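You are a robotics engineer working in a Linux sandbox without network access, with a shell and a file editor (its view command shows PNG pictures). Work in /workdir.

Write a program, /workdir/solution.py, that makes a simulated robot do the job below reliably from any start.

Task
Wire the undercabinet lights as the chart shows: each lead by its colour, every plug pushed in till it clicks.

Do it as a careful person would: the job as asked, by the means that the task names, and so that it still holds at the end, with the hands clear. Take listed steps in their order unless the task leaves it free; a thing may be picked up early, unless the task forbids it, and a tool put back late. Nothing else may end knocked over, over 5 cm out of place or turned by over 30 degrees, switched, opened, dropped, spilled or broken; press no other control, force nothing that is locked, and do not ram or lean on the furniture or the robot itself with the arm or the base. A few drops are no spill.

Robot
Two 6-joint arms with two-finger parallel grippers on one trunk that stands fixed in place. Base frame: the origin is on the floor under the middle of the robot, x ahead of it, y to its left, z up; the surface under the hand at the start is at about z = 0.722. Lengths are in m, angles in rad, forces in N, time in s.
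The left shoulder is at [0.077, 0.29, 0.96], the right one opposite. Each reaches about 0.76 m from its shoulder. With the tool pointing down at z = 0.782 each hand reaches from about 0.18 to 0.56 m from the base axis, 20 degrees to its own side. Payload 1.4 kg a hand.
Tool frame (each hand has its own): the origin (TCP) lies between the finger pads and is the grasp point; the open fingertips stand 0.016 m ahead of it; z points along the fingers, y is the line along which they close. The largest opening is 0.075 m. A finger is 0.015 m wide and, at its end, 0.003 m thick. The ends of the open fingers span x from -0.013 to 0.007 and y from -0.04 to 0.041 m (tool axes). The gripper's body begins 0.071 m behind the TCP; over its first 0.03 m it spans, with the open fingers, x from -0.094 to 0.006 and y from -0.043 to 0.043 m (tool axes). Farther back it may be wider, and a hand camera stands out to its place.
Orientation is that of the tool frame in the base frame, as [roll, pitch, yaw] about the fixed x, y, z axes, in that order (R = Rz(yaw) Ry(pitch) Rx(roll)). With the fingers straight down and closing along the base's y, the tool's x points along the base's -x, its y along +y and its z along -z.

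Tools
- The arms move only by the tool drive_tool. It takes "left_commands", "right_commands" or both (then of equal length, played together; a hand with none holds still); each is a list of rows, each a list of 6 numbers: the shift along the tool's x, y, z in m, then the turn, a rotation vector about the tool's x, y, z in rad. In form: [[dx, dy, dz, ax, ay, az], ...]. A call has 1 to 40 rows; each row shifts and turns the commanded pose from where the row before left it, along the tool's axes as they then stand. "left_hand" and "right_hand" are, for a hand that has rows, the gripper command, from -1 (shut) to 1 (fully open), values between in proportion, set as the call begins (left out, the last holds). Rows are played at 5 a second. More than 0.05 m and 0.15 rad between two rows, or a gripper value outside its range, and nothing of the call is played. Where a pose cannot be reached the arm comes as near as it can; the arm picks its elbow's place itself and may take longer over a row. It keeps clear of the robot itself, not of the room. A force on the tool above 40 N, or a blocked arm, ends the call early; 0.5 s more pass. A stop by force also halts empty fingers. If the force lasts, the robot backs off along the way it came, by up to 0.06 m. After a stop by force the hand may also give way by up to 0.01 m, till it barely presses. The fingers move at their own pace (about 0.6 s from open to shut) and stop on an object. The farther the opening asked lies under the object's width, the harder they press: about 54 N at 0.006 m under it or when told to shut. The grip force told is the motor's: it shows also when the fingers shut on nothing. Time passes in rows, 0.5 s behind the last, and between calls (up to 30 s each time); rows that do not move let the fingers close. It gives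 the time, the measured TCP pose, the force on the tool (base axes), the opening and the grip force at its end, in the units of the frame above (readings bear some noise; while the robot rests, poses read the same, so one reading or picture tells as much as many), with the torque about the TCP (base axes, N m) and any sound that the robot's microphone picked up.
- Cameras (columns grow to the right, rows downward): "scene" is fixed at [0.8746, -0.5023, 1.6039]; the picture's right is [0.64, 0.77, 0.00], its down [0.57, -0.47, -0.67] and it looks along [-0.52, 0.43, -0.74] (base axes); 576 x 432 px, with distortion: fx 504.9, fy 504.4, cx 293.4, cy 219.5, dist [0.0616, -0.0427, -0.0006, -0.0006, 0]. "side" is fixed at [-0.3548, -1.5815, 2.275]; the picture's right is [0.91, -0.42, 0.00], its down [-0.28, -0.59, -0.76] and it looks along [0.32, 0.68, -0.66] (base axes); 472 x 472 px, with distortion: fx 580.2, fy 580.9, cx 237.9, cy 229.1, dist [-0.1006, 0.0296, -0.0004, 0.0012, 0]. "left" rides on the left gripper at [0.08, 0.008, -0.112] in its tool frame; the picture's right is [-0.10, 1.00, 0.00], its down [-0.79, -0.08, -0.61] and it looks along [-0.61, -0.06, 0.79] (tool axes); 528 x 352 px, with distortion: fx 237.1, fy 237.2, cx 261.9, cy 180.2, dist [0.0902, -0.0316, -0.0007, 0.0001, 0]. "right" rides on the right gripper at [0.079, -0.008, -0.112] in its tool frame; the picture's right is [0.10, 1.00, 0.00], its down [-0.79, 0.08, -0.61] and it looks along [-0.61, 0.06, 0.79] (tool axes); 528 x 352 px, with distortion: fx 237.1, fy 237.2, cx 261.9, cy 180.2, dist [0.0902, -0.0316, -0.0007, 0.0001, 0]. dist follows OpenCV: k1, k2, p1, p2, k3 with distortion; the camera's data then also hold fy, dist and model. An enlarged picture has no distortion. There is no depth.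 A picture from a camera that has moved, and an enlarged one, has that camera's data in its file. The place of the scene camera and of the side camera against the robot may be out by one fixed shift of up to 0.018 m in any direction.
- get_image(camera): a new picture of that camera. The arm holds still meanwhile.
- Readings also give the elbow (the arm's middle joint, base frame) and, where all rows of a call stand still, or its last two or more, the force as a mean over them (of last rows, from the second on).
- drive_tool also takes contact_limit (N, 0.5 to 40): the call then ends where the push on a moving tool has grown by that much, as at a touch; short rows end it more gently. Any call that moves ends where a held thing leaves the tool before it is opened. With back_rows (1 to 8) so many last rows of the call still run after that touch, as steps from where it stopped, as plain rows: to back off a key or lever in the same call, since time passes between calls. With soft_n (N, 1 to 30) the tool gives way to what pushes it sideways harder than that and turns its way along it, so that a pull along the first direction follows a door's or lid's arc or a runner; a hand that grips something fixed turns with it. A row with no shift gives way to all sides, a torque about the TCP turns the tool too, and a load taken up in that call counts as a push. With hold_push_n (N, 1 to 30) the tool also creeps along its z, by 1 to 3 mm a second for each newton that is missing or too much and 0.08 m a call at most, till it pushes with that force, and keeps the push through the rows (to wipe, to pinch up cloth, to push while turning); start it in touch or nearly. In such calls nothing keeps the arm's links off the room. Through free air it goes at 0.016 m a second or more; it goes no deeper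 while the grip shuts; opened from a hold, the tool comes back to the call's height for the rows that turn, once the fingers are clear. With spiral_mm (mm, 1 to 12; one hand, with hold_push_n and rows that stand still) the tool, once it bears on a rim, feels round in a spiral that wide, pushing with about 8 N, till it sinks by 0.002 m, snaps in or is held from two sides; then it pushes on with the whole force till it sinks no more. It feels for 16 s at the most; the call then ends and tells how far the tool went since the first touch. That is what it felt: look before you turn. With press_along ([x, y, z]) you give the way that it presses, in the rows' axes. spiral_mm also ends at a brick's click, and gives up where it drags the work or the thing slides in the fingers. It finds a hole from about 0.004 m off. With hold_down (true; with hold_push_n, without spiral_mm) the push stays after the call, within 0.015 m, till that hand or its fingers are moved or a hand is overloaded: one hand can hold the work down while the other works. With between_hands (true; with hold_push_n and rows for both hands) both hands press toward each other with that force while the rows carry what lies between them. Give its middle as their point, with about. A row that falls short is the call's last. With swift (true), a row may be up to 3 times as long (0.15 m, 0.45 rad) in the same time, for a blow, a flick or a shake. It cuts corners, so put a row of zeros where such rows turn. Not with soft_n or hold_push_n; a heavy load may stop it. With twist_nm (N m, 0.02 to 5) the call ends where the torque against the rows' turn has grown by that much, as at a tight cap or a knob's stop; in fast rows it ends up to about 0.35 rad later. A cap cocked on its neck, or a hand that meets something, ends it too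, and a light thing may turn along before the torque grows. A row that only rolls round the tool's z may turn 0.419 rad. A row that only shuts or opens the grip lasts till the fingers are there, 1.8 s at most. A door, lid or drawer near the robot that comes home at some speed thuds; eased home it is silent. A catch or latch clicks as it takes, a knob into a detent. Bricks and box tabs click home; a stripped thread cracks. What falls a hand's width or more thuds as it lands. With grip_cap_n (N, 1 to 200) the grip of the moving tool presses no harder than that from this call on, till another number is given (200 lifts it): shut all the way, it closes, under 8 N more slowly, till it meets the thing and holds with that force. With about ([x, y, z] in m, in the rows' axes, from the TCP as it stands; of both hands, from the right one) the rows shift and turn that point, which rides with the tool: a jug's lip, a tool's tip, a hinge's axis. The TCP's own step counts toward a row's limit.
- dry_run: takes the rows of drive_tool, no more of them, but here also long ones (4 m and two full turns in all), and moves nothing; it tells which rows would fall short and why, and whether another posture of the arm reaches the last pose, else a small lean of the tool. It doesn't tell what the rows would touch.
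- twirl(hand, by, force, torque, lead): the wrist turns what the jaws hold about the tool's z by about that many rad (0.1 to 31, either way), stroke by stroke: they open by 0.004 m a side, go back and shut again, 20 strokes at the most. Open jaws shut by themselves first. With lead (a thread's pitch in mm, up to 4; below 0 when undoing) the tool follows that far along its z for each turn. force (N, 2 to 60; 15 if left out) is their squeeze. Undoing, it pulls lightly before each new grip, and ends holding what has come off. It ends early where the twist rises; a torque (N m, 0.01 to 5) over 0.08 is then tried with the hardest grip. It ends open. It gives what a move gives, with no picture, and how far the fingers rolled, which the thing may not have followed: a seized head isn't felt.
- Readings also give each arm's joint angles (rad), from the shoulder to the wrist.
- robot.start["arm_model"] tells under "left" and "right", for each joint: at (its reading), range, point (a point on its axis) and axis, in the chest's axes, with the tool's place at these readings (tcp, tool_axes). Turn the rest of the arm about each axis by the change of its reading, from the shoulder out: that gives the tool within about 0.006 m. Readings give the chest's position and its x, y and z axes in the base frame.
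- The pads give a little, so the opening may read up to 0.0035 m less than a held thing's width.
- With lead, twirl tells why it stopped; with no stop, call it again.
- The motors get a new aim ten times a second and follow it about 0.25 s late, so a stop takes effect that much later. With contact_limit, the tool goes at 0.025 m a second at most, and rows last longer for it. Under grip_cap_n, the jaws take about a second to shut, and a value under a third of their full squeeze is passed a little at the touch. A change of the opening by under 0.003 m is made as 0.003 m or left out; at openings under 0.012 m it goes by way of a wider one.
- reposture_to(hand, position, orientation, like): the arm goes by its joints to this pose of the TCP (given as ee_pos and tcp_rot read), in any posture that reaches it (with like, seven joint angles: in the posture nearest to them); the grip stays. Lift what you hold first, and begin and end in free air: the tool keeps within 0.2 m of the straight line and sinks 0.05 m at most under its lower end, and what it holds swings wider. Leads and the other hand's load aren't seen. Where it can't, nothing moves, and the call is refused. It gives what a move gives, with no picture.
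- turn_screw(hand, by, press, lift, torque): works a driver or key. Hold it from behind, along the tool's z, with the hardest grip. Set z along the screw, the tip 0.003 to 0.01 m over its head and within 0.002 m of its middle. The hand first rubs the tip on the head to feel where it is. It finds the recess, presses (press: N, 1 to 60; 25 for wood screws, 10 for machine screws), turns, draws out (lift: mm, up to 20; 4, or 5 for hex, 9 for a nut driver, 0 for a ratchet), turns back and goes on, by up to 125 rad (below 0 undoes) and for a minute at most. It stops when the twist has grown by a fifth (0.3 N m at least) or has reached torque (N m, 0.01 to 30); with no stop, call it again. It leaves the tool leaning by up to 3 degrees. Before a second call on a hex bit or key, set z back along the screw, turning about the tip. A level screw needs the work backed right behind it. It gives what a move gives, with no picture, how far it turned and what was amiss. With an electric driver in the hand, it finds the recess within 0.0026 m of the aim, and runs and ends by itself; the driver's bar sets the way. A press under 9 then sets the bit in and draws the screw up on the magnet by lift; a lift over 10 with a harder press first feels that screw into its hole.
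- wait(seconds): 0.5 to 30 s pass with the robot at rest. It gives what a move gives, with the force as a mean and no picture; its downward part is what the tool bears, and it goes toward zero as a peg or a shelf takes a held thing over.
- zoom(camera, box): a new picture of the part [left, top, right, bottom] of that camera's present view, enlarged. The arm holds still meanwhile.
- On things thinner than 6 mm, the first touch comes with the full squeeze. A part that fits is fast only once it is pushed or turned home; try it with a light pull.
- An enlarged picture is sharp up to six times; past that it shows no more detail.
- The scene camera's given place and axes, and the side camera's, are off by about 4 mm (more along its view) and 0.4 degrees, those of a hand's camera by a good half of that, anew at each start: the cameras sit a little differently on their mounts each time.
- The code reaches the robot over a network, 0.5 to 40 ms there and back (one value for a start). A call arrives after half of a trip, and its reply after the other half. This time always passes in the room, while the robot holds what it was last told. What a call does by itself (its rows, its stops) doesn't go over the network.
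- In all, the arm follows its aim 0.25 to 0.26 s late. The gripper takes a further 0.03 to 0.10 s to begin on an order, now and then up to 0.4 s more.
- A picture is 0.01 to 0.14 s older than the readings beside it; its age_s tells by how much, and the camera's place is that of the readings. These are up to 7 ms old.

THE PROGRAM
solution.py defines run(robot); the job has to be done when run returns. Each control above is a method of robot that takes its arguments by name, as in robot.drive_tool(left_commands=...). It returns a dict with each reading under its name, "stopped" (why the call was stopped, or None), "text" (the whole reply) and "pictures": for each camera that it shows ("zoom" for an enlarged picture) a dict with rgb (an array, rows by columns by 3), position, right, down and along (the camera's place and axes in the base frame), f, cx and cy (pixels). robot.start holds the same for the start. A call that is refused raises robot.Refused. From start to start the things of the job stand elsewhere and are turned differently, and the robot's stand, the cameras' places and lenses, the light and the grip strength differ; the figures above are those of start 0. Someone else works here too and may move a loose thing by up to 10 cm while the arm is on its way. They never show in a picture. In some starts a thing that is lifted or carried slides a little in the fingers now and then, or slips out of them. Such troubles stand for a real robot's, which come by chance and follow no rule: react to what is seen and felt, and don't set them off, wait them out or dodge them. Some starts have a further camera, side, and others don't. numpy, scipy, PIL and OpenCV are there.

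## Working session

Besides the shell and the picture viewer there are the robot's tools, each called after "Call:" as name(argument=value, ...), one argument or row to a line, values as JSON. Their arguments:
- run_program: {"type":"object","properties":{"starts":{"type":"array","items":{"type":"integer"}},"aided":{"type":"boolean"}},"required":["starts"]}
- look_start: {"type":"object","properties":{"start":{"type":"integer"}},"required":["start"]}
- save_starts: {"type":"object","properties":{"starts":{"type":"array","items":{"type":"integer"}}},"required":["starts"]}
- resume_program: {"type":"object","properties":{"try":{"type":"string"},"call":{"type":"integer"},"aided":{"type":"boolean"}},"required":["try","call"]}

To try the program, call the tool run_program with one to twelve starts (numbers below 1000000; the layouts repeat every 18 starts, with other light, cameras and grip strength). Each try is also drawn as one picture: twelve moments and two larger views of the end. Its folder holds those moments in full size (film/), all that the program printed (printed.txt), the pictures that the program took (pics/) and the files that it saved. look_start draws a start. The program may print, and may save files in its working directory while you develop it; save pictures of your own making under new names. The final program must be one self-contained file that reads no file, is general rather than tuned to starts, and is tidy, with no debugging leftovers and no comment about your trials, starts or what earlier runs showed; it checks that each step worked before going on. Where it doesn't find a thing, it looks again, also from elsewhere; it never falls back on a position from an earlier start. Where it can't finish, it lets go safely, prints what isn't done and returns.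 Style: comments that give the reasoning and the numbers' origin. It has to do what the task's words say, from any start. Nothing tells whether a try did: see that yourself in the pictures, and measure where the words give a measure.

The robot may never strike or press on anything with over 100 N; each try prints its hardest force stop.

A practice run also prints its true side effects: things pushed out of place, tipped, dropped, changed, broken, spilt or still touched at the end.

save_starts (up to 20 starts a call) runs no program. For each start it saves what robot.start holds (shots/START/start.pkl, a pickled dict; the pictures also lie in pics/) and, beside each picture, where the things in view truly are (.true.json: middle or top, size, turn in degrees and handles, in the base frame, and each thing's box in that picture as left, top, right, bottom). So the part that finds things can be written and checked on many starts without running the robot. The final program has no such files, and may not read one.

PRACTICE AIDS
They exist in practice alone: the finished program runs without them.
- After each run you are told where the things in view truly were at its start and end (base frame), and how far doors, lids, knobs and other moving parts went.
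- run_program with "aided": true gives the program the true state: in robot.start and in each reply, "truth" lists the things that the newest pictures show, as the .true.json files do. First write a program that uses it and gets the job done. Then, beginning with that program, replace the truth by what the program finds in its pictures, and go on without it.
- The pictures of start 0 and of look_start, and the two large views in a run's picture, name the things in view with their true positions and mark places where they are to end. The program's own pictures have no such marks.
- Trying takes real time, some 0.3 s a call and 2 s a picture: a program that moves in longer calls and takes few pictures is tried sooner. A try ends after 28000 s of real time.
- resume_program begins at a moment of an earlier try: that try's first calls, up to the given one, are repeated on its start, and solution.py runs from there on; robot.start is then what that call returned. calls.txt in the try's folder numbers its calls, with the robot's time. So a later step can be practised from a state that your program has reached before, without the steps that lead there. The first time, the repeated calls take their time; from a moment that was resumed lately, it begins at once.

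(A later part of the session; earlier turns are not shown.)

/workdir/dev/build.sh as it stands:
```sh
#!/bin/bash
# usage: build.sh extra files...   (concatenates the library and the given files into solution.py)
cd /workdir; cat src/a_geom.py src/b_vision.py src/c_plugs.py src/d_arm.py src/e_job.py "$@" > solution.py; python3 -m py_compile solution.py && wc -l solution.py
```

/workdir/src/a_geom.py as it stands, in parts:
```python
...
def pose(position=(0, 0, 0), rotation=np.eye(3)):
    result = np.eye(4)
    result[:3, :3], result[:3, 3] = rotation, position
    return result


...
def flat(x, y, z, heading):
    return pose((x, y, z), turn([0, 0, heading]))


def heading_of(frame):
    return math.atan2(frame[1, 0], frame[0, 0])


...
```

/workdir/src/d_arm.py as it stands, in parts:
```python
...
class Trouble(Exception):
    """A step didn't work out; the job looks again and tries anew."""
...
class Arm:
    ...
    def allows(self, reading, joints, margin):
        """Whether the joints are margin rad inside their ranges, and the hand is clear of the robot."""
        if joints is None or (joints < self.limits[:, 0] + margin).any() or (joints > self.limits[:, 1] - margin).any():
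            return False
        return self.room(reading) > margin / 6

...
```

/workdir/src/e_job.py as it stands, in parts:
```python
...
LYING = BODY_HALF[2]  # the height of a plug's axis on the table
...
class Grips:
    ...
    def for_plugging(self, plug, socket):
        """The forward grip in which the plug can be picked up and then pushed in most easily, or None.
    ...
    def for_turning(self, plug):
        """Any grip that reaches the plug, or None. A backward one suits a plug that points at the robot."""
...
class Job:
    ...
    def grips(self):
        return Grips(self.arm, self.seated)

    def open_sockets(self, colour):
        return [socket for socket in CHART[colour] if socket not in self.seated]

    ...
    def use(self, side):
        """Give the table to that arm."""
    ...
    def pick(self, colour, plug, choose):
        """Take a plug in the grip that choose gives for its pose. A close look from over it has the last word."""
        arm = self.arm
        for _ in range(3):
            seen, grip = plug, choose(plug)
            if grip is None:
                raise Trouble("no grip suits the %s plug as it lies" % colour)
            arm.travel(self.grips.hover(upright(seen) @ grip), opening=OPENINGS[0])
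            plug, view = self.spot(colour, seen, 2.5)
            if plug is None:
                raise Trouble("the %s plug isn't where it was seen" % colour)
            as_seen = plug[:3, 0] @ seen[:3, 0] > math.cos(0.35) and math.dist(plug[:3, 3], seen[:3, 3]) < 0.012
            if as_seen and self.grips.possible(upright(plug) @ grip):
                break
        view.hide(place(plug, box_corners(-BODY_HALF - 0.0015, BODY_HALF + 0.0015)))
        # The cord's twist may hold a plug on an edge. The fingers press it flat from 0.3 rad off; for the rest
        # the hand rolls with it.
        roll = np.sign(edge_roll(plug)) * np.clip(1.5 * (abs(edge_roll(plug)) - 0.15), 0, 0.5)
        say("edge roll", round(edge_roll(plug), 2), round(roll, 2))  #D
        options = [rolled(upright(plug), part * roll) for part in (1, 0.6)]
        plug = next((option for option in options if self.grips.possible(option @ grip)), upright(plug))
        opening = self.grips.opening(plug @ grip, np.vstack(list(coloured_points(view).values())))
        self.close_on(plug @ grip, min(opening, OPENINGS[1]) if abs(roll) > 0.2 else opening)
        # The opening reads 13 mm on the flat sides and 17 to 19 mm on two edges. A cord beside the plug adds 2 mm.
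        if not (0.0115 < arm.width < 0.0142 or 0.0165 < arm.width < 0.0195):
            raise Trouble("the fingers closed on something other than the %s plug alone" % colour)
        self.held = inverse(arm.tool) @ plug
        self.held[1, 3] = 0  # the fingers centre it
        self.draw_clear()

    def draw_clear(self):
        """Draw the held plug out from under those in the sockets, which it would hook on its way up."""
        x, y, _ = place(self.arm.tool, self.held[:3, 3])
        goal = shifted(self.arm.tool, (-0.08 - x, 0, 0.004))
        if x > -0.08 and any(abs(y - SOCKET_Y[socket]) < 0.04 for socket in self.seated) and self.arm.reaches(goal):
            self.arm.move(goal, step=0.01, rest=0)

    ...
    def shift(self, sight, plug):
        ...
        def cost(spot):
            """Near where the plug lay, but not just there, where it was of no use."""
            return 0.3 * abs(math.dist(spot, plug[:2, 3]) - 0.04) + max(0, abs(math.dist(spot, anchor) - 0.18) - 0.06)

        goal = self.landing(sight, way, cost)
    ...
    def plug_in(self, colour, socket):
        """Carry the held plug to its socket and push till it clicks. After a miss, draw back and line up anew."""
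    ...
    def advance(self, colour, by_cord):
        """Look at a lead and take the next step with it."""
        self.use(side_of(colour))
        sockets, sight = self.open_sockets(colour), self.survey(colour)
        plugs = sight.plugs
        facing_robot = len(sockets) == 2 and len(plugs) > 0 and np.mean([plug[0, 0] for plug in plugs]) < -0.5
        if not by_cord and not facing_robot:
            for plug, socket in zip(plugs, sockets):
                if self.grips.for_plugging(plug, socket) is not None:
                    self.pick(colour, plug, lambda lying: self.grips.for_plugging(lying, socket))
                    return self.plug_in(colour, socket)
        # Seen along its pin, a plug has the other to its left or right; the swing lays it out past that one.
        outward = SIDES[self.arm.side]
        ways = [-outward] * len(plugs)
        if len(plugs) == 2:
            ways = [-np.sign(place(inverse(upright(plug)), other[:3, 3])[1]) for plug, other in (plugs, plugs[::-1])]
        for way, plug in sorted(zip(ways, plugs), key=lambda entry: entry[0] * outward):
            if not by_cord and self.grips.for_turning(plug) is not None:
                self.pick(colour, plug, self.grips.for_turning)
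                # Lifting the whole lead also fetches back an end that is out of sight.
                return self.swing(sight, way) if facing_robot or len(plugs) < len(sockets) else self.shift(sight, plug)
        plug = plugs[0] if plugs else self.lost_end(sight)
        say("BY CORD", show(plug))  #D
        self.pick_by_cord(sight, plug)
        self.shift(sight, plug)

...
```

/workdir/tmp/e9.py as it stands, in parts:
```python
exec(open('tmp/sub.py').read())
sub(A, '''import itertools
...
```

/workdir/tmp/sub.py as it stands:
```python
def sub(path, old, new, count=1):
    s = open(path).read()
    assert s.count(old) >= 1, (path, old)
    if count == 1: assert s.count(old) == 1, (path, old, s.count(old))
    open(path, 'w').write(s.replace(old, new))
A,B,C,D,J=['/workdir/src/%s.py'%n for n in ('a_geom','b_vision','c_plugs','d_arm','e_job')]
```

```bash
cd /workdir && for s in 84 87; do echo == $s; grep -v "^\[[0-9]*\] \(learn \|push\|gate2\|touch\|hole\|rub\|INSPECT\|edge roll\|inhand\|DEPTH\|T0\|over\)" runs/038_start$s/log.txt | grep -B14 -A22 -m1 TROUBLE | cut -c1-220; done; for d in runs/038_start*; do echo $d $(grep -c MISSED $d/log.txt) $(grep -c 'rub' $d/log.txt) $(grep -c STOPPED $d/log.txt) $(grep -c 'BY CORD' $d/log.txt) $(grep -c 'CAME' $d/log.txt) $(grep -c 'learn failed' $d/log.txt) $(grep -c landing $d/log.txt); done
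```

```text
== 84
[270] spot green [-185.2 -273.3 -173.8] [-185.1 -273.     7.6 -173.8    3.2    0.3] 127 0.88
[272] spot green [-185.1 -273.  -173.8] [-185.  -273.8    7.2 -173.9   -1.6    0. ] 140 0.97
[275] closed 0.0129 [-0.5 -0.3 -0.7 -0.   0.1 -0.2] [-2.1  0.2  3.5] 0.032
[275] landing [-110.  -100.     6.9   97.4    0.     0. ] 1.0
[278] hang [-123.2 -241.7  475.8  -87.5  -10.3   47.1] [-138. -288.   41.  -39.    7.] [-110. -244.  472. -177.   78.]
[289] spot green [-108.  -100.    82.5] [-109.2 -101.1    9.8   82.     0.8   37.3] 128 1.0
[290] spot green [-120.  -290.     7.5] [-120.6 -289.1    7.4   11.2    1.2    1.6] 129 1.0
[293] SURVEY green [-109.2 -101.1    9.8   82.     0.8   37.3] [-120.6 -289.1    7.4   11.2    1.2    1.6] truth [-114. -294.    7.  102.   90.] [-106. -106.   10.  172.   90.]
[295] spot green [-109.2 -101.1   82. ] [-110.8 -102.1    9.7   82.3   -0.3  -49.3] 135 0.96
[300] closed 0.0129 [-0.9  0.6  0.4  0.6  0.2  0.2] [ 2.5 -1.1  3.3] 0.027
[324] SEATED DIMMER C [-16.2  -0.4  -0.3  -0.3   0.6   0.3] [0.3 2.9 6.5] 
[333] spot green [-116. -292.  -30.] [-116.8 -290.5    7.5  -29.9    2.2    0.6] 126 0.92
[336] SURVEY green [-116.8 -290.5    7.5  -29.9    2.2    0.6] truth [-110. -296.    7.   60.   90.] [-10. -71.  36.  90.  90.]
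[341] spot green [-116.8 -290.5  -29.9] [-118.2 -290.4    7.   -29.6   -0.6    0.1] 147 0.97
[341] TROUBLE no grip suits the green plug as it lies
[348] spot green [-116. -292.  -30.] [-116.7 -290.5    7.5  -30.     2.5    0.5] 130 0.94
[351] SURVEY green [-116.7 -290.5    7.5  -30.     2.5    0.5] truth [-110. -296.    7.   60.   90.] [-10. -71.  36.  90.  90.]
[356] spot green [-116.7 -290.5  -30. ] [-117.9 -291.     7.   -29.7   -0.6    0.1] 150 0.99
[356] TROUBLE no grip suits the green plug as it lies
[363] spot green [-116. -292.  -30.] [-117.  -290.5    7.5  -29.9    2.5    0.3] 134 0.98
[366] SURVEY green [-117.  -290.5    7.5  -29.9    2.5    0.3] truth [-110. -296.    7.   60.   90.] [-10. -71.  36.  90.  90.]
[366] BY CORD [-117.  -290.5    7.5  -29.9    2.5    0.3]
[372] closed 0.0023 [ 0.2  1.5 -0.1  0.1  0.  -0.1] [-3.2 -1.5  2.5] 0.032
[372] landing [-110.  -250.     6.9  -43.4    0.     0. ] -1.0
[383] spot green [-112. -252.  -45.] [-112.  -251.7    7.7  -46.3    2.4    2.5] 131 0.94
[386] SURVEY green [-112.  -251.7    7.7  -46.3    2.4    2.5] truth [-106. -257.    7.   43.   90.] [-10. -71.  36.  90.  90.]
[388] spot green [-112.  -251.7  -46.3] [-112.5 -251.5    7.2  -46.9   -0.6    1.2] 135 0.9
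[391] closed 0.0129 [-1.1  0.9 -0.2 -0.1 -0.2 -0.1] [-1.5 -2.   3.5] 0.032
[417] SEATED RANGE [-15.6   0.4  -0.3  -0.   -0.1   1.1] [-2.8 -0.9  1.3] 
[429] spot yellow [-112.  -476.  -172.5] [-113.7 -475.7    7.5 -170.3   -1.8   -1.9] 122 0.87
[430] spot yellow [-120.  -434.  -172.5] [-120.9 -434.5    7.7 -170.2   -2.3    2.1] 118 0.84
[430] SURVEY yellow [-120.9 -434.5    7.7 -170.2   -2.3    2.1] [-113.7 -475.7    7.5 -170.3   -1.8   -1.9] truth [-111. -440.    7.  -80.   90.] [-103. -481.    7.  -80.   90.]
[432] spot yellow [-113.7 -475.7 -170.3] [-113.2 -475.     7.5 -170.    -1.6    1.9] 118 0.84
[436] closed 0.0133 [-0.2 -0.8 -0.6 -0.1 -0.3  0.2] [-4.1  1.4  1.7] 0.032
[436] landing [-110.  -190.     6.9   83.2    0.     0. ] 1.0
[439] hang [-122.1 -327.3  475.8  -96.8   -2.2   47.6] [ -81. -384.   44.   -3.    3.] [-105. -333.  471.  174.   84.]
[450] spot yellow [-108.  -188.    37.5] [-109.4 -186.3   12.2   44.1   23.7    2.8] 128 0.9
== 87
[301] spot green [-116.  -322.     7.5] [-117.3 -321.1    8.4    2.8    6.3    0.4] 127 0.98
[304] SURVEY green [ -81.9 -100.1    9.4   81.8    0.6   27.1] [-117.3 -321.1    8.4    2.8    6.3    0.4] truth [-112. -322.    9.   93.   84.] [ -83. -100.    9.  172.   90.]
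[306] spot green [ -81.9 -100.1   81.8] [-82.6 -98.7   9.6  82.   -1.   28.9] 135 0.95
[313] closed 0.0134 [-0.   0.8 -0.2  0.1  0.2 -0.3] [ 1.9 -0.9  4.8] 0.022
[343] SEATED DIMMER C [-15.3  -0.   -0.1  -0.2   0.4   0.8] [-5.5 -1.2  5.1] 
[352] spot green [-116.  -320.    -7.5] [-118.3 -318.4    8.7  -12.3    7.1    1.4] 122 0.93
[355] SURVEY green [-118.3 -318.4    8.7  -12.3    7.1    1.4] truth [-113. -320.    8.   78.   84.] [-15. -66.  36.  90.  90.]
[357] spot green [-118.3 -318.4  -12.3] [-118.8 -318.1    8.1  -12.5    4.2   -1.6] 131 0.94
[364] backing off 5.6 -1.6
[366] closed 0.0131 [-0.1  0.5  0.8  0.1  0.1  0.1] [ 0.6 -0.5  0.5] 0.022
[366] landing [-110.  -220.     6.9   66.2    0.     0. ] 1.0
[377] spot green [-102. -226.   15.] [-102.9 -225.8    7.4   15.     1.8    1.1] 130 0.98
[380] SURVEY green [-102.9 -225.8    7.4   15.     1.8    1.1] truth [-100. -227.    7.  105.   90.] [-15. -66.  36.  90.  90.]
[384] spot green [-102.9 -225.8   15. ] [-103.9 -226.7    7.1   15.3   -0.9   -0.5] 146 0.97
[384] TROUBLE no grip suits the green plug as it lies
[391] spot green [-102. -226.   15.] [-103.  -225.7    7.4   15.     1.8    1.2] 132 1.0
[394] SURVEY green [-103.  -225.7    7.4   15.     1.8    1.2] truth [-100. -227.    7.  105.   90.] [-15. -66.  36.  90.  90.]
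[399] spot green [-103.  -225.7   15. ] [-104.2 -225.5    7.1   15.5   -0.8   -0.7] 147 0.97
[399] TROUBLE no grip suits the green plug as it lies
[406] spot green [-102. -226.   15.] [-102.9 -225.9    7.5   14.9    2.2    1.1] 131 0.99
[409] SURVEY green [-102.9 -225.9    7.5   14.9    2.2    1.1] truth [-100. -227.    7.  105.   90.] [-15. -66.  36.  90.  90.]
[409] BY CORD [-102.9 -225.9    7.5   14.9    2.2    1.1]
[414] closed 0.0026 [-0.7  3.3 -0.   0.8 -0.  -0.2] [-2.7 -0.8  4.1] 0.032
[414] landing [-110.  -190.     6.9   72.6    0.     0. ] 1.0
[425] spot green [ -86. -248.  -30.] [ -87.2 -247.     6.9  -28.4   -0.    -0.6] 119 0.85
[428] SURVEY green [ -87.2 -247.     6.9  -28.4   -0.    -0.6] truth [ -84. -247.    8.   61.   91.] [-15. -66.  36.  90.  90.]
[430] spot green [ -87.2 -247.   -28.4] [ -89.3 -247.4    8.   -29.1   -2.1   -5.2] 141 0.95
[437] closed 0.0131 [ 1.4  1.2  0.   0.2 -0.3  0.3] [-0.9 -1.  -1. ] 0.032
[467] SEATED RANGE [-15.4   0.1  -0.    0.1   0.8   0.7] [-7.4 -0.7  7. ] 
[476] spot yellow [-184.  -314.  -157.5] [-184.6 -313.1    7.9 -156.9   -1.4   -6.3] 102 0.67
[480] spot yellow [-162. -350. -150.] [-162.9 -351.4    7.5 -153.1   -1.2    3.1] 113 0.8
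[480] SURVEY yellow [-184.6 -313.1    7.9 -156.9   -1.4   -6.3] [-162.9 -351.4    7.5 -153.1   -1.2    3.1] truth [-179. -317.    7.  -66.   90.] [-157. -353.    7.  -63.   90.]
[482] spot yellow [-162.9 -351.4 -153.1] [-164.5 -350.5    7.6 -153.4   -2.     2.3] 118 0.84
[485] closed 0.0131 [-1.1 -0.1  0.1 -0.1 -0.   0.4] [ 3.7 -0.2  3.4] 0.032
[485] landing [-110.  -160.     6.9   78.6    0.     0. ] 1.0
[488] hang [-121.  -296.6  476.1 -101.3   -1.5   48. ] [-101. -354.   46.  -44.   18.] [-109. -298.  470.  169.   84.]
[499] spot yellow [-104. -160.   75.] [-105.9 -159.6   11.1   71.6    7.8   28.9] 99 0.77
runs/038_start73 0 0 0 0 0 2 4
runs/038_start74 0 1 0 0 0 0 4
runs/038_start77 0 1 1 0 0 0 4
runs/038_start78 0 1 0 0 0 0 4
runs/038_start80 0 0 0 0 0 1 4
runs/038_start82 0 0 0 0 0 0 4
runs/038_start84 0 0 0 1 0 0 5
runs/038_start85 0 1 0 0 0 0 4
runs/038_start86 0 2 0 0 0 0 4
runs/038_start87 0 2 1 1 0 0 6
runs/038_start88 1 2 0 0 0 0 4
runs/038_start89 0 1 0 0 0 0 4
```

View /workdir/runs/038_start87/film.png

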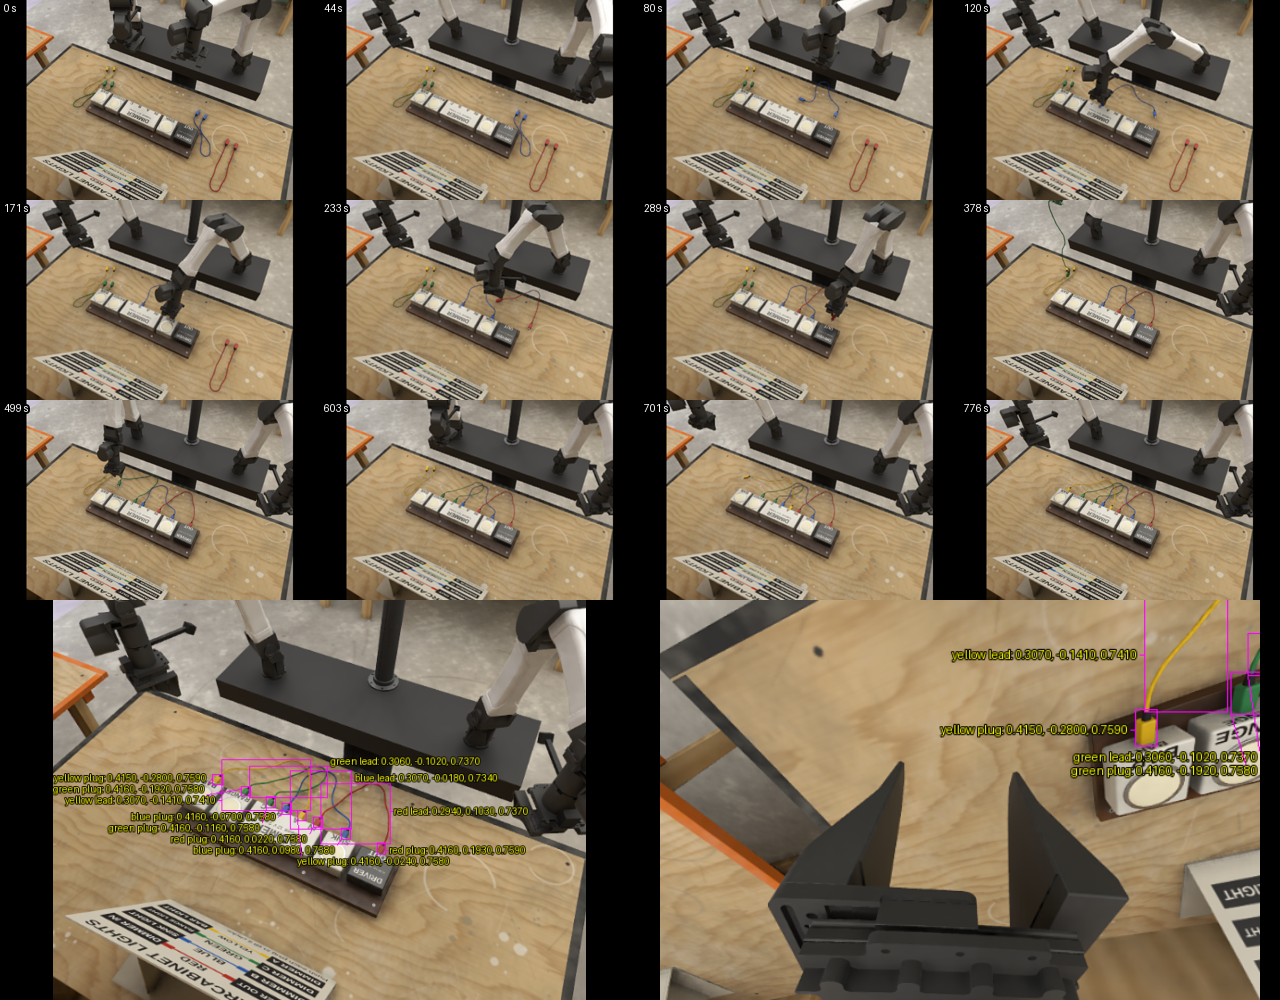

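```bash
cd /workdir && grep -h -B3 -A3 "STOPPED" runs/038_start{77,87}/log.txt | cut -c1-260; echo; grep -B22 -A25 MISSED runs/038_start88/log.txt | cut -c1-200; grep -B2 -A2 "learn failed" runs/038_start*/log.txt | cut -c1-200; grep -h INSPECT runs/038_start*/log.txt | awk '{for(i=1;i<=NF;i++) if($i ~ /^\[/ && i>1){print; break}}' | sed 's/truth.*//' | sed 's/\[ */[/g' | awk -F'[' '{split($3,a," "); print a[1]}' | sort -n | uniq -c
```

```text
[398] push 14 [-13.3  -0.7   2.2  -0.1  -0.1  -0.5] [-21.5  -0.7   2.9] 
[399] push 16 [-11.2  -0.3   2.4  -0.2  -0.4  -0.3] [-22.9  -2.6   2.1] heard: snap
[400] push 18 [-9.4 -0.4  2.5 -0.2 -0.6 -0.4] [-30.5  -3.    3.7] 
[401] STOPPED stops so far: 1 / stopped in row 3 (right hand): the arm was blocked; the commanded pose is now the measured one
[401] push 20 [-14.1  -0.1   0.8  -0.4   1.1   0.5] [-2.8  1.6  0.3] stops so far: 1 / stopped in row 3 (right hand): the arm was blocked; the commanded pose is now the measured one
[402] learn 219 0.74 7.8 [-1.4  0.5 -0.8  0.   0.   0.1]
[402] SEATED RANGE [-15.5   0.4   0.1  -0.4   1.1   0.6] [-2.8  1.6  0.3] stops so far: 1 / stopped in row 3 (right hand): the arm was blocked; the commanded pose is now the measured one
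--
[576] push 14 [-12.2  -0.6   1.6   0.   -0.   -0.3] [-15.4  -0.4  -0.3] 
[577] push 16 [-8.  -0.2  1.8  0.  -0.7 -0.1] [-24.9  -1.3   0.4] heard: snap
[578] push 18 [-7.4 -0.9  1.7 -0.2  0.2  0.2] [-31.4   1.    9.2] 
[579] STOPPED stops so far: 1 / stopped in row 3 (right hand): the arm was blocked; the commanded pose is now the measured one
[579] push 20 [-12.4  -0.2   0.2  -0.2   1.5   0.5] [-3.2 -0.1  1.3] stops so far: 1 / stopped in row 3 (right hand): the arm was blocked; the commanded pose is now the measured one
[580] learn 132 0.59 7.8 [-1.4  0.8 -0.4 -0.2  0.2 -0. ]
[580] SEATED BAR [-13.8   0.6  -0.2  -0.4   1.6   0.4] [-3.2 -0.1  1.3] stops so far: 1 / stopped in row 3 (right hand): the arm was blocked; the commanded pose is now the measured one

[477] push 6 [-22.1  -0.3   0.6   0.4   0.3  -0.2] [-14.5  -0.7   5.2] 
[478] push 8 [-21.3   0.2   1.    0.4   0.2  -0.1] [-16.7  -0.7   6.1] 
[479] learn 143 0.64 7.7 [-3.   0.1 -1.2 -0.   0.2 -0.1]
[479] DEPTH 0 [-24.3   0.2  -0.2   0.4   0.4  -0.2] [-16.7  -0.7   6.1] 
[480] push 6 [-22.1  -0.2   0.4   0.4   0.4  -0.2] [-10.3   0.    8.5] 
[481] push 4 [-22.9  -0.2   0.4   0.4   0.5  -0.2] [-2.8  0.4  6.2] 
[482] rub [-22.3   1.2   0.5   1.    0.7   0.1] [-10.5  -1.   10.5] 
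[483] push 6 [-21.6   0.9   0.9   0.8   0.5   0. ] [-13.2  -0.9   7.4] 
[484] push 8 [-21.    0.8   1.2   0.8   0.4   0. ] [-13.4  -0.7   5.9] 
[485] learn 150 0.66 7.7 [-2.9 -0.6 -1.1  0.   0.2 -0.2]
[485] DEPTH 0.0035 [-23.9   0.1   0.1   0.8   0.6  -0.1] [-13.4  -0.7   5.9] 
[486] push 6 [-21.8   0.9   0.8   0.6   0.6   0. ] [-5.1 -0.3  7.3] 
[487] push 4 [-22.5   0.9   0.5   0.6   0.6   0.1] [-4.  -0.5  8.2] 
[488] rub [-20.5   0.8   0.1   0.9   0.2   0.1] [-8.8 -0.5  3.6] 
[489] push 6 [-19.9   0.7   0.6   0.9   0.2   0.1] [-12.2  -0.7   1.2] 
[490] push 8 [-19.2   0.4   1.1   0.6   0.3   0.1] [-12.9  -0.2   1.6] 
[491] learn 145 0.64 7.8 [-2.8 -0.5 -1.4  0.   0.1 -0. ]
[491] DEPTH 0.005 [-22.   -0.1  -0.3   0.7   0.5   0.1] [-12.9  -0.2   1.6] 
[492] push 5 [-20.1   0.1   0.4   0.6   0.3   0.1] [-2.1 -0.3  2.5] 
[493] push 2 [-21.3  -0.1   0.3   0.6   0.5   0.1] [ 0.8 -0.1  1.9] 
[494] push 0 [-21.8   0.5  -0.3   0.4   0.4   0.2] [ 0.  -0.2  1.8] 
[495] learn 149 0.66 7.8 [-0.3 -0.4  0.1 -0.1  0.2 -0.2]
[495] MISSED BAR [-22.1   0.1  -0.2   0.3   0.6  -0.1] [ 0.  -0.2  1.8] 
[501] learn 150 0.63 2.9 [ 0.1 -0.4  0.  -0.  -0.  -0. ]
[502] inhand [-0.7  0.1  0.9 -0.5 -2.4 -0.5] 75 0.87 0.0129
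[502] hole BAR 0.0 [-0.    0.49  0.09] 0.875
[506] learn 133 0.6 2.4 [ 0.  -0.5 -0.  -0.  -0.  -0. ]
[506] gate2 [-28.2   0.1   0.4  -0.1  -0.1   0.2] [-4.9 -0.7  1.8] 
[507] touch [-23.7   0.1  -0.8  -0.2   0.5   0.1] [-5.8 -0.7  2.2] 
[508] push 2 [-22.9  -0.4  -0.8  -0.1   0.    0.1] [ 1.9  0.7 -0.6] 
[509] push 4 [-21.8  -0.9  -0.3   0.1  -0.   -0.1] [-2.3  1.   0.6] 
[510] push 6 [-21.   -1.2  -0.1   0.3  -0.2  -0.1] [-6.   1.6  1.6] 
[511] push 8 [-18.4  -0.8   1.2   0.3  -0.4  -0.1] [-11.7  -0.7   3. ] 
[512] learn 149 0.66 7.7 [-2.7  0.9 -1.3  0.   0.1  0.2]
[512] DEPTH 0 [-21.2   0.2  -0.2   0.3  -0.3   0.1] [-11.7  -0.7   3. ] 
[513] push 10 [-16.5  -1.1   1.5   0.3  -0.4  -0.3] [-16.8  -0.1   2.6] 
[514] push 12 [-14.7  -0.4   1.6   0.3  -0.1  -0.2] [-11.9   0.4   5.6] 
[515] push 14 [-11.4  -0.9   1.8   0.3  -0.4  -0.4] [-20.2   0.8   3.6] heard: snap
[516] push 16 [-9.8 -0.9  2.2  0.2 -0.3 -0.2] [-27.3  -1.3   4.5] 
[517] push 18 [-9.2 -1.1  2.3  0.1 -0.1  0.1] [-30.8  -0.6   6.9] 
[518] push 11 [-11.6  -0.5   1.8   0.2  -0.1  -0.1] [-12.4  -0.4   2.6] 
[519] push 4 [-13.9  -0.3   0.7   0.2   0.3  -0.1] [-3.4 -0.1  7.6] 
[520] push 0 [-15.2  -0.4   0.1   0.2   0.3  -0.1] [ 1.9 -0.1  4.4] 
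[521] learn 149 0.65 7.8 [-0.5  0.4 -0.2 -0.1 -0.1  0.1]
[521] SEATED BAR [-15.7   0.   -0.    0.1   0.3  -0. ] [ 1.9 -0.1  4.4] 
[525] learn 200 0.64 2.9 [-0.4  0.  -0.  -0.1  0.1  0.1]
[526] INSPECT BAR [ 0.4  0.6  0.2 -3.4 -0.4 -0.7] 0.83 hole 0.0 truth [ -12. -232.   36.   90.   89.] [-13.  24.  36.  90.  90.]
[528] learn 284 0.68 3.1 [-0.6  0.2 -0.3  0.1  0.1  0.1]
runs/038_start73/log.txt-[420] inhand [ 0.8  0.2  1.2 -0.   0.3 -0.1] 59 0.69 0.0126
runs/038_start73/log.txt-[420] hole DIMMER A 0.0 [-0.    0.26  0.28] 0.9375
runs/038_start73/log.txt:[424] learn failed 178 0.44
runs/038_start73/log.txt:[426] learn failed 176 0.43
runs/038_start73/log.txt-[426] gate2 [-29.9  -0.7  -1.1  -0.3   0.1   0.1] [-2.1 -2.9  0.1] 
runs/038_start73/log.txt-[427] touch [-23.8   0.7   0.7  -0.1   0.3   0.1] [-9.  -8.7  1.9] 
--
runs/038_start80/log.txt-[13] learn 269 0.94 5.3 [ 2.2 -0.7  0.9 -0.2 -0.2  0.1]
runs/038_start80/log.txt-[15] learn 412 0.91 5.2 [ 1.1  1.4 -1.4  0.5  0.2  0.1]
runs/038_start80/log.txt:[17] learn failed 57 0.38
runs/038_start80/log.txt-[19] learn 106 0.69 5.2 [ 0.3 -4.6  0.3 -0.5  0.  -0.3]
runs/038_start80/log.txt-[21] learn 465 0.83 4.6 [ 0.6 -0.  -0.2 -0.   0.1  0.1]
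      4 -0.9
      2 -0.8
      1 -0.7
      1 -0.5
      2 -0.3
      1 -0.
      1 0.
      1 0.1
      8 0.2
     15 0.3
     26 0.4
     40 0.5
     27 0.6
     29 0.7
     16 0.8
     11 0.9
      5 1.
      4 1.1
      1 1.3
      1 2.8
```

```bash
cd /workdir && grep -E "INSPECT.*\[ *(2\.8|-0\.[3-9]) " runs/038_start*/log.txt | cut -c1-200 | grep -E "INSPECT [A-Z ]+ \[ *(2\.8|-0\.[3-9]) "; grep -h INSPECT runs/038_start*/log.txt | sed 's/.*\] \([0-9.]*\) hole.*/\1/' | sort -n | head -12 | xargs
```

```text
runs/038_start77/log.txt:[255] INSPECT DRIVER OUT [-0.9  0.3  0.1  5.4 -3.6  0.5] 0.78 hole 0.125 truth [-18.  68.  36.  87.  90.] [-19. 239.  35.  90.  93.]
runs/038_start77/log.txt:[279] INSPECT DRIVER OUT [-0.8  0.3  0.1  5.1 -3.5  0.3] 0.76 hole 0.15625 truth [-18.  68.  36.  87.  90.] [-19. 239.  35.  90.  93.]
runs/038_start77/log.txt:[552] INSPECT DRIVER OUT [-0.8  0.2  0.1  5.3 -3.8  0.2] 0.81 hole 0.1875 truth [-18.  68.  36.  87.  90.] [-19. 239.  35.  90.  93.]
runs/038_start77/log.txt:[577] INSPECT DRIVER OUT [-0.5  0.5  0.1  6.1 -2.5  0.1] 0.71 hole 0.0 truth [-18.  68.  36.  86.  90.] [-18. 239.  35.  90.  92.]
runs/038_start78/log.txt:[453] INSPECT DIMMER A [-0.3 -0.2  0.3 21.  -0.8  1.6] 0.77 hole 0.0 truth [-122. -297.    7.   19.   90.] [-25.  37.  36. -90.  90.]
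runs/038_start78/log.txt:[501] INSPECT DIMMER A [-0.3 -0.2  0.2 21.2 -0.8  1.6] 0.73 hole 0.0 truth [ -30. -218.   36.   90.   90.] [-25.  37.  36. -90.  91.]
runs/038_start78/log.txt:[507] INSPECT DIMMER C [ 2.8  1.9  0.1 -4.2  2.   0.4] 0.71 hole 0.0 truth [ -28. -130.   36.   90.   90.] [-27. -54.  36. 150.  91.]
runs/038_start86/log.txt:[500] INSPECT BAR [-0.7  0.3  0.1 -4.7 -3.1 -0.7] 0.74 hole 0.0 truth [ -13. -234.   35.   90.   92.] [-12.  22.  36.  90.  89.]
runs/038_start86/log.txt:[523] INSPECT BAR [-0.9  0.3  0.1 -5.1 -3.1 -0.7] 0.77 hole 0.0 truth [ -13. -234.   35.   90.   93.] [-12.  22.  36.  90.  89.]
runs/038_start86/log.txt:[529] INSPECT BAR [-0.9  0.3  0.1 -5.1 -3.3 -0.7] 0.75 hole 0.0 truth [ -13. -234.   35.   90.   93.] [-12.  22.  36.  90.  89.]
runs/038_start86/log.txt:[551] INSPECT BAR [-0.9  0.2  0.1 -6.  -3.  -0.7] 0.73 hole 0.0 truth [ -13. -234.   35.   90.   93.] [-12.  22.  36.  90.  89.]
0.56 0.59 0.6 0.6 0.6 0.61 0.61 0.61 0.63 0.63 0.63 0.64
```

```bash
cd /workdir && cat > tmp/e10.py <<'EOF'
exec(open('tmp/sub.py').read())
sub(J, '''        """Take a plug in the grip that choose gives for its pose. A close look from over it has the last word."""
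''', '''        """Take a plug in the grip that choose gives for its pose, and tell whether there was one.

        A close look from over the plug has the last word.
        """
''')
sub(J, '''                raise Trouble("no grip suits the %s plug as it lies" % colour)
''', '''                return False
''')
sub(J, '''        self.held[1, 3] = 0  # the fingers centre it
        self.draw_clear()
''', '''        self.held[1, 3] = 0  # the fingers centre it
        self.draw_clear()
        return True
''')
sub(J, '''                if self.grips.for_plugging(plug, socket) is not None:
                    self.pick(colour, plug, lambda lying: self.grips.for_plugging(lying, socket))
                    return self.plug_in(colour, socket)
''', '''                if self.pick(colour, plug, lambda lying: self.grips.for_plugging(lying, socket)):
                    return self.plug_in(colour, socket)
''')
sub(J, '''            if not by_cord and self.grips.for_turning(plug) is not None:
                self.pick(colour, plug, self.grips.for_turning)
''', '''            if not by_cord and self.pick(colour, plug, self.grips.for_turning):
''')
sub(J, '''            """Near where the plug lay, but not just there, where it was of no use."""
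            return 0.3 * abs(math.dist(spot, plug[:2, 3]) - 0.04) + max(0, abs(math.dist(spot, anchor) - 0.18) - 0.06)
''', '''            """Near where the plug lay, but not just there; best where it will do even if the cord turns it back."""
            turned_back = flat(*spot, LYING, heading_of(plug))
            useless = self.grips.for_plugging(turned_back, self.open_sockets(sight.colour)[0]) is None
            strain = max(0, abs(math.dist(spot, anchor) - 0.18) - 0.06)
            return 0.3 * abs(math.dist(spot, plug[:2, 3]) - 0.04) + 0.02 * useless + strain
''')
EOF
python3 tmp/e10.py && dev/build.sh dev/dbg.py && cat dev/inject.py dev/resume.py; sed -n 1,40p tmp/lib.py
```

```text
1796 solution.py

# ---- fault injection: let go of a carried plug part way through a move, to exercise the recovery
def run(robot):
    robot = Counted(robot)
    job = Job(robot)
    for colour in CHART:
        say("T0", colour, *truth_plugs(robot.start, job.arms["left"], colour))
    rng = np.random.default_rng(int(abs(job.arms["left"].to_base[1, 3]) * 1e7))
    plain = Arm.move
    left = [3]
    def move(arm, *goals, step=0.025, **options):
        if job.held is not None and goals and max(g[2, 3] for g in goals) > 0.07 and left[0] and rng.random() < 0.2:
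            left[0] -= 1
            path = arm.path(goals, step)
            arm.drive(path[:1 + int(rng.uniform(0.2, 1) * len(path))], rest=0)
            arm.grip(0.03); arm.grip(0)
            say("INJECT", showh(arm.tool)); snap(robot, "inject")
            raise Trouble("injected slip")
        return plain(arm, *goals, step=step, **options)
    Arm.move = move
    job.run()

def resumed(robot, number, side, seated=()):
    now = robot.start
    robot = Counted(robot)
    robot.start = pickle.load(open("/workdir/shots/%d/start.pkl" % number, "rb"))
    job = Job(robot)
    for arm in job.arms.values():
        arm.take(now)
    job.seated = {socket: 18 for socket in seated}
    job.use(side)
    return robot, job
import pickle,time,sys,glob
say=keep=lambda *a,**k:None
for f in ('a_geom','b_vision','c_plugs','d_arm'): exec(open(f'/workdir/src/{f}.py').read())
np.set_printoptions(precision=4,suppress=True,linewidth=200)
class Fake:
    def __init__(s,n): s.start=pickle.load(open(f'/workdir/shots/{n}/start.pkl','rb'))
def show(T): return np.round(np.r_[T[:3, 3] * 1e3, np.degrees(Rotation.from_matrix(T[:3, :3]).as_euler("ZYX"))], 1)
def mm(t): return np.round(np.r_[t[:3] * 1e3, np.degrees(t[3:])], 1)
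def loadv(f):
    d=pickle.load(open(f,'rb'));p=d['picture'];p['rgb']=cv2.imdecode(np.frombuffer(p['png'],np.uint8),1)
    v=View(p,d['camera']);v.mount=d['mount'];v.width=d['width'];v.frames=d['frames'];v.picture=p;return v
def over(v,f,c,k=3,half=(75,95)):
    tint = np.maximum(v.rgb @ np.float32(OPPONENTS[c]), 0) / (v.rgb.max(2) + 15) * 3
    dark = -np.sqrt(v.rgb.max(2) + 8) / 3
    o=plug_outline(v,f);found,e,ac=find_edges(v,plug_channels(v,c),o,f,2.5);px=v.pixels(place(f,o[:,:3]))
    c0=v.pixels(f[:3,3]).astype(int);x0,y0=max(0,c0[0]-half[0]),max(0,c0[1]-half[1])
    im=cv2.resize(v.rgb[y0:y0+2*half[1],x0:x0+2*half[0],::-1].clip(0,255)*1.2,None,fx=k,fy=k,interpolation=cv2.INTER_CUBIC).clip(0,255).astype(np.uint8).copy()
    for p,q,fo in zip(px,e,found):
        cv2.circle(im,tuple(((p-[x0,y0]+.5)*k-.5).round().astype(int).tolist()),1,(255,0,255),-1)
        if fo: cv2.circle(im,tuple(((q-[x0,y0]+.5)*k-.5).round().astype(int).tolist()),1,(255,255,0),-1)
    return im
sys.path.insert(0,'/workdir/tmp');from mont import mont
```

```bash
cd /workdir && dev/build.sh dev/dbg.py dev/inject.py
```

```text
1817 solution.py
```

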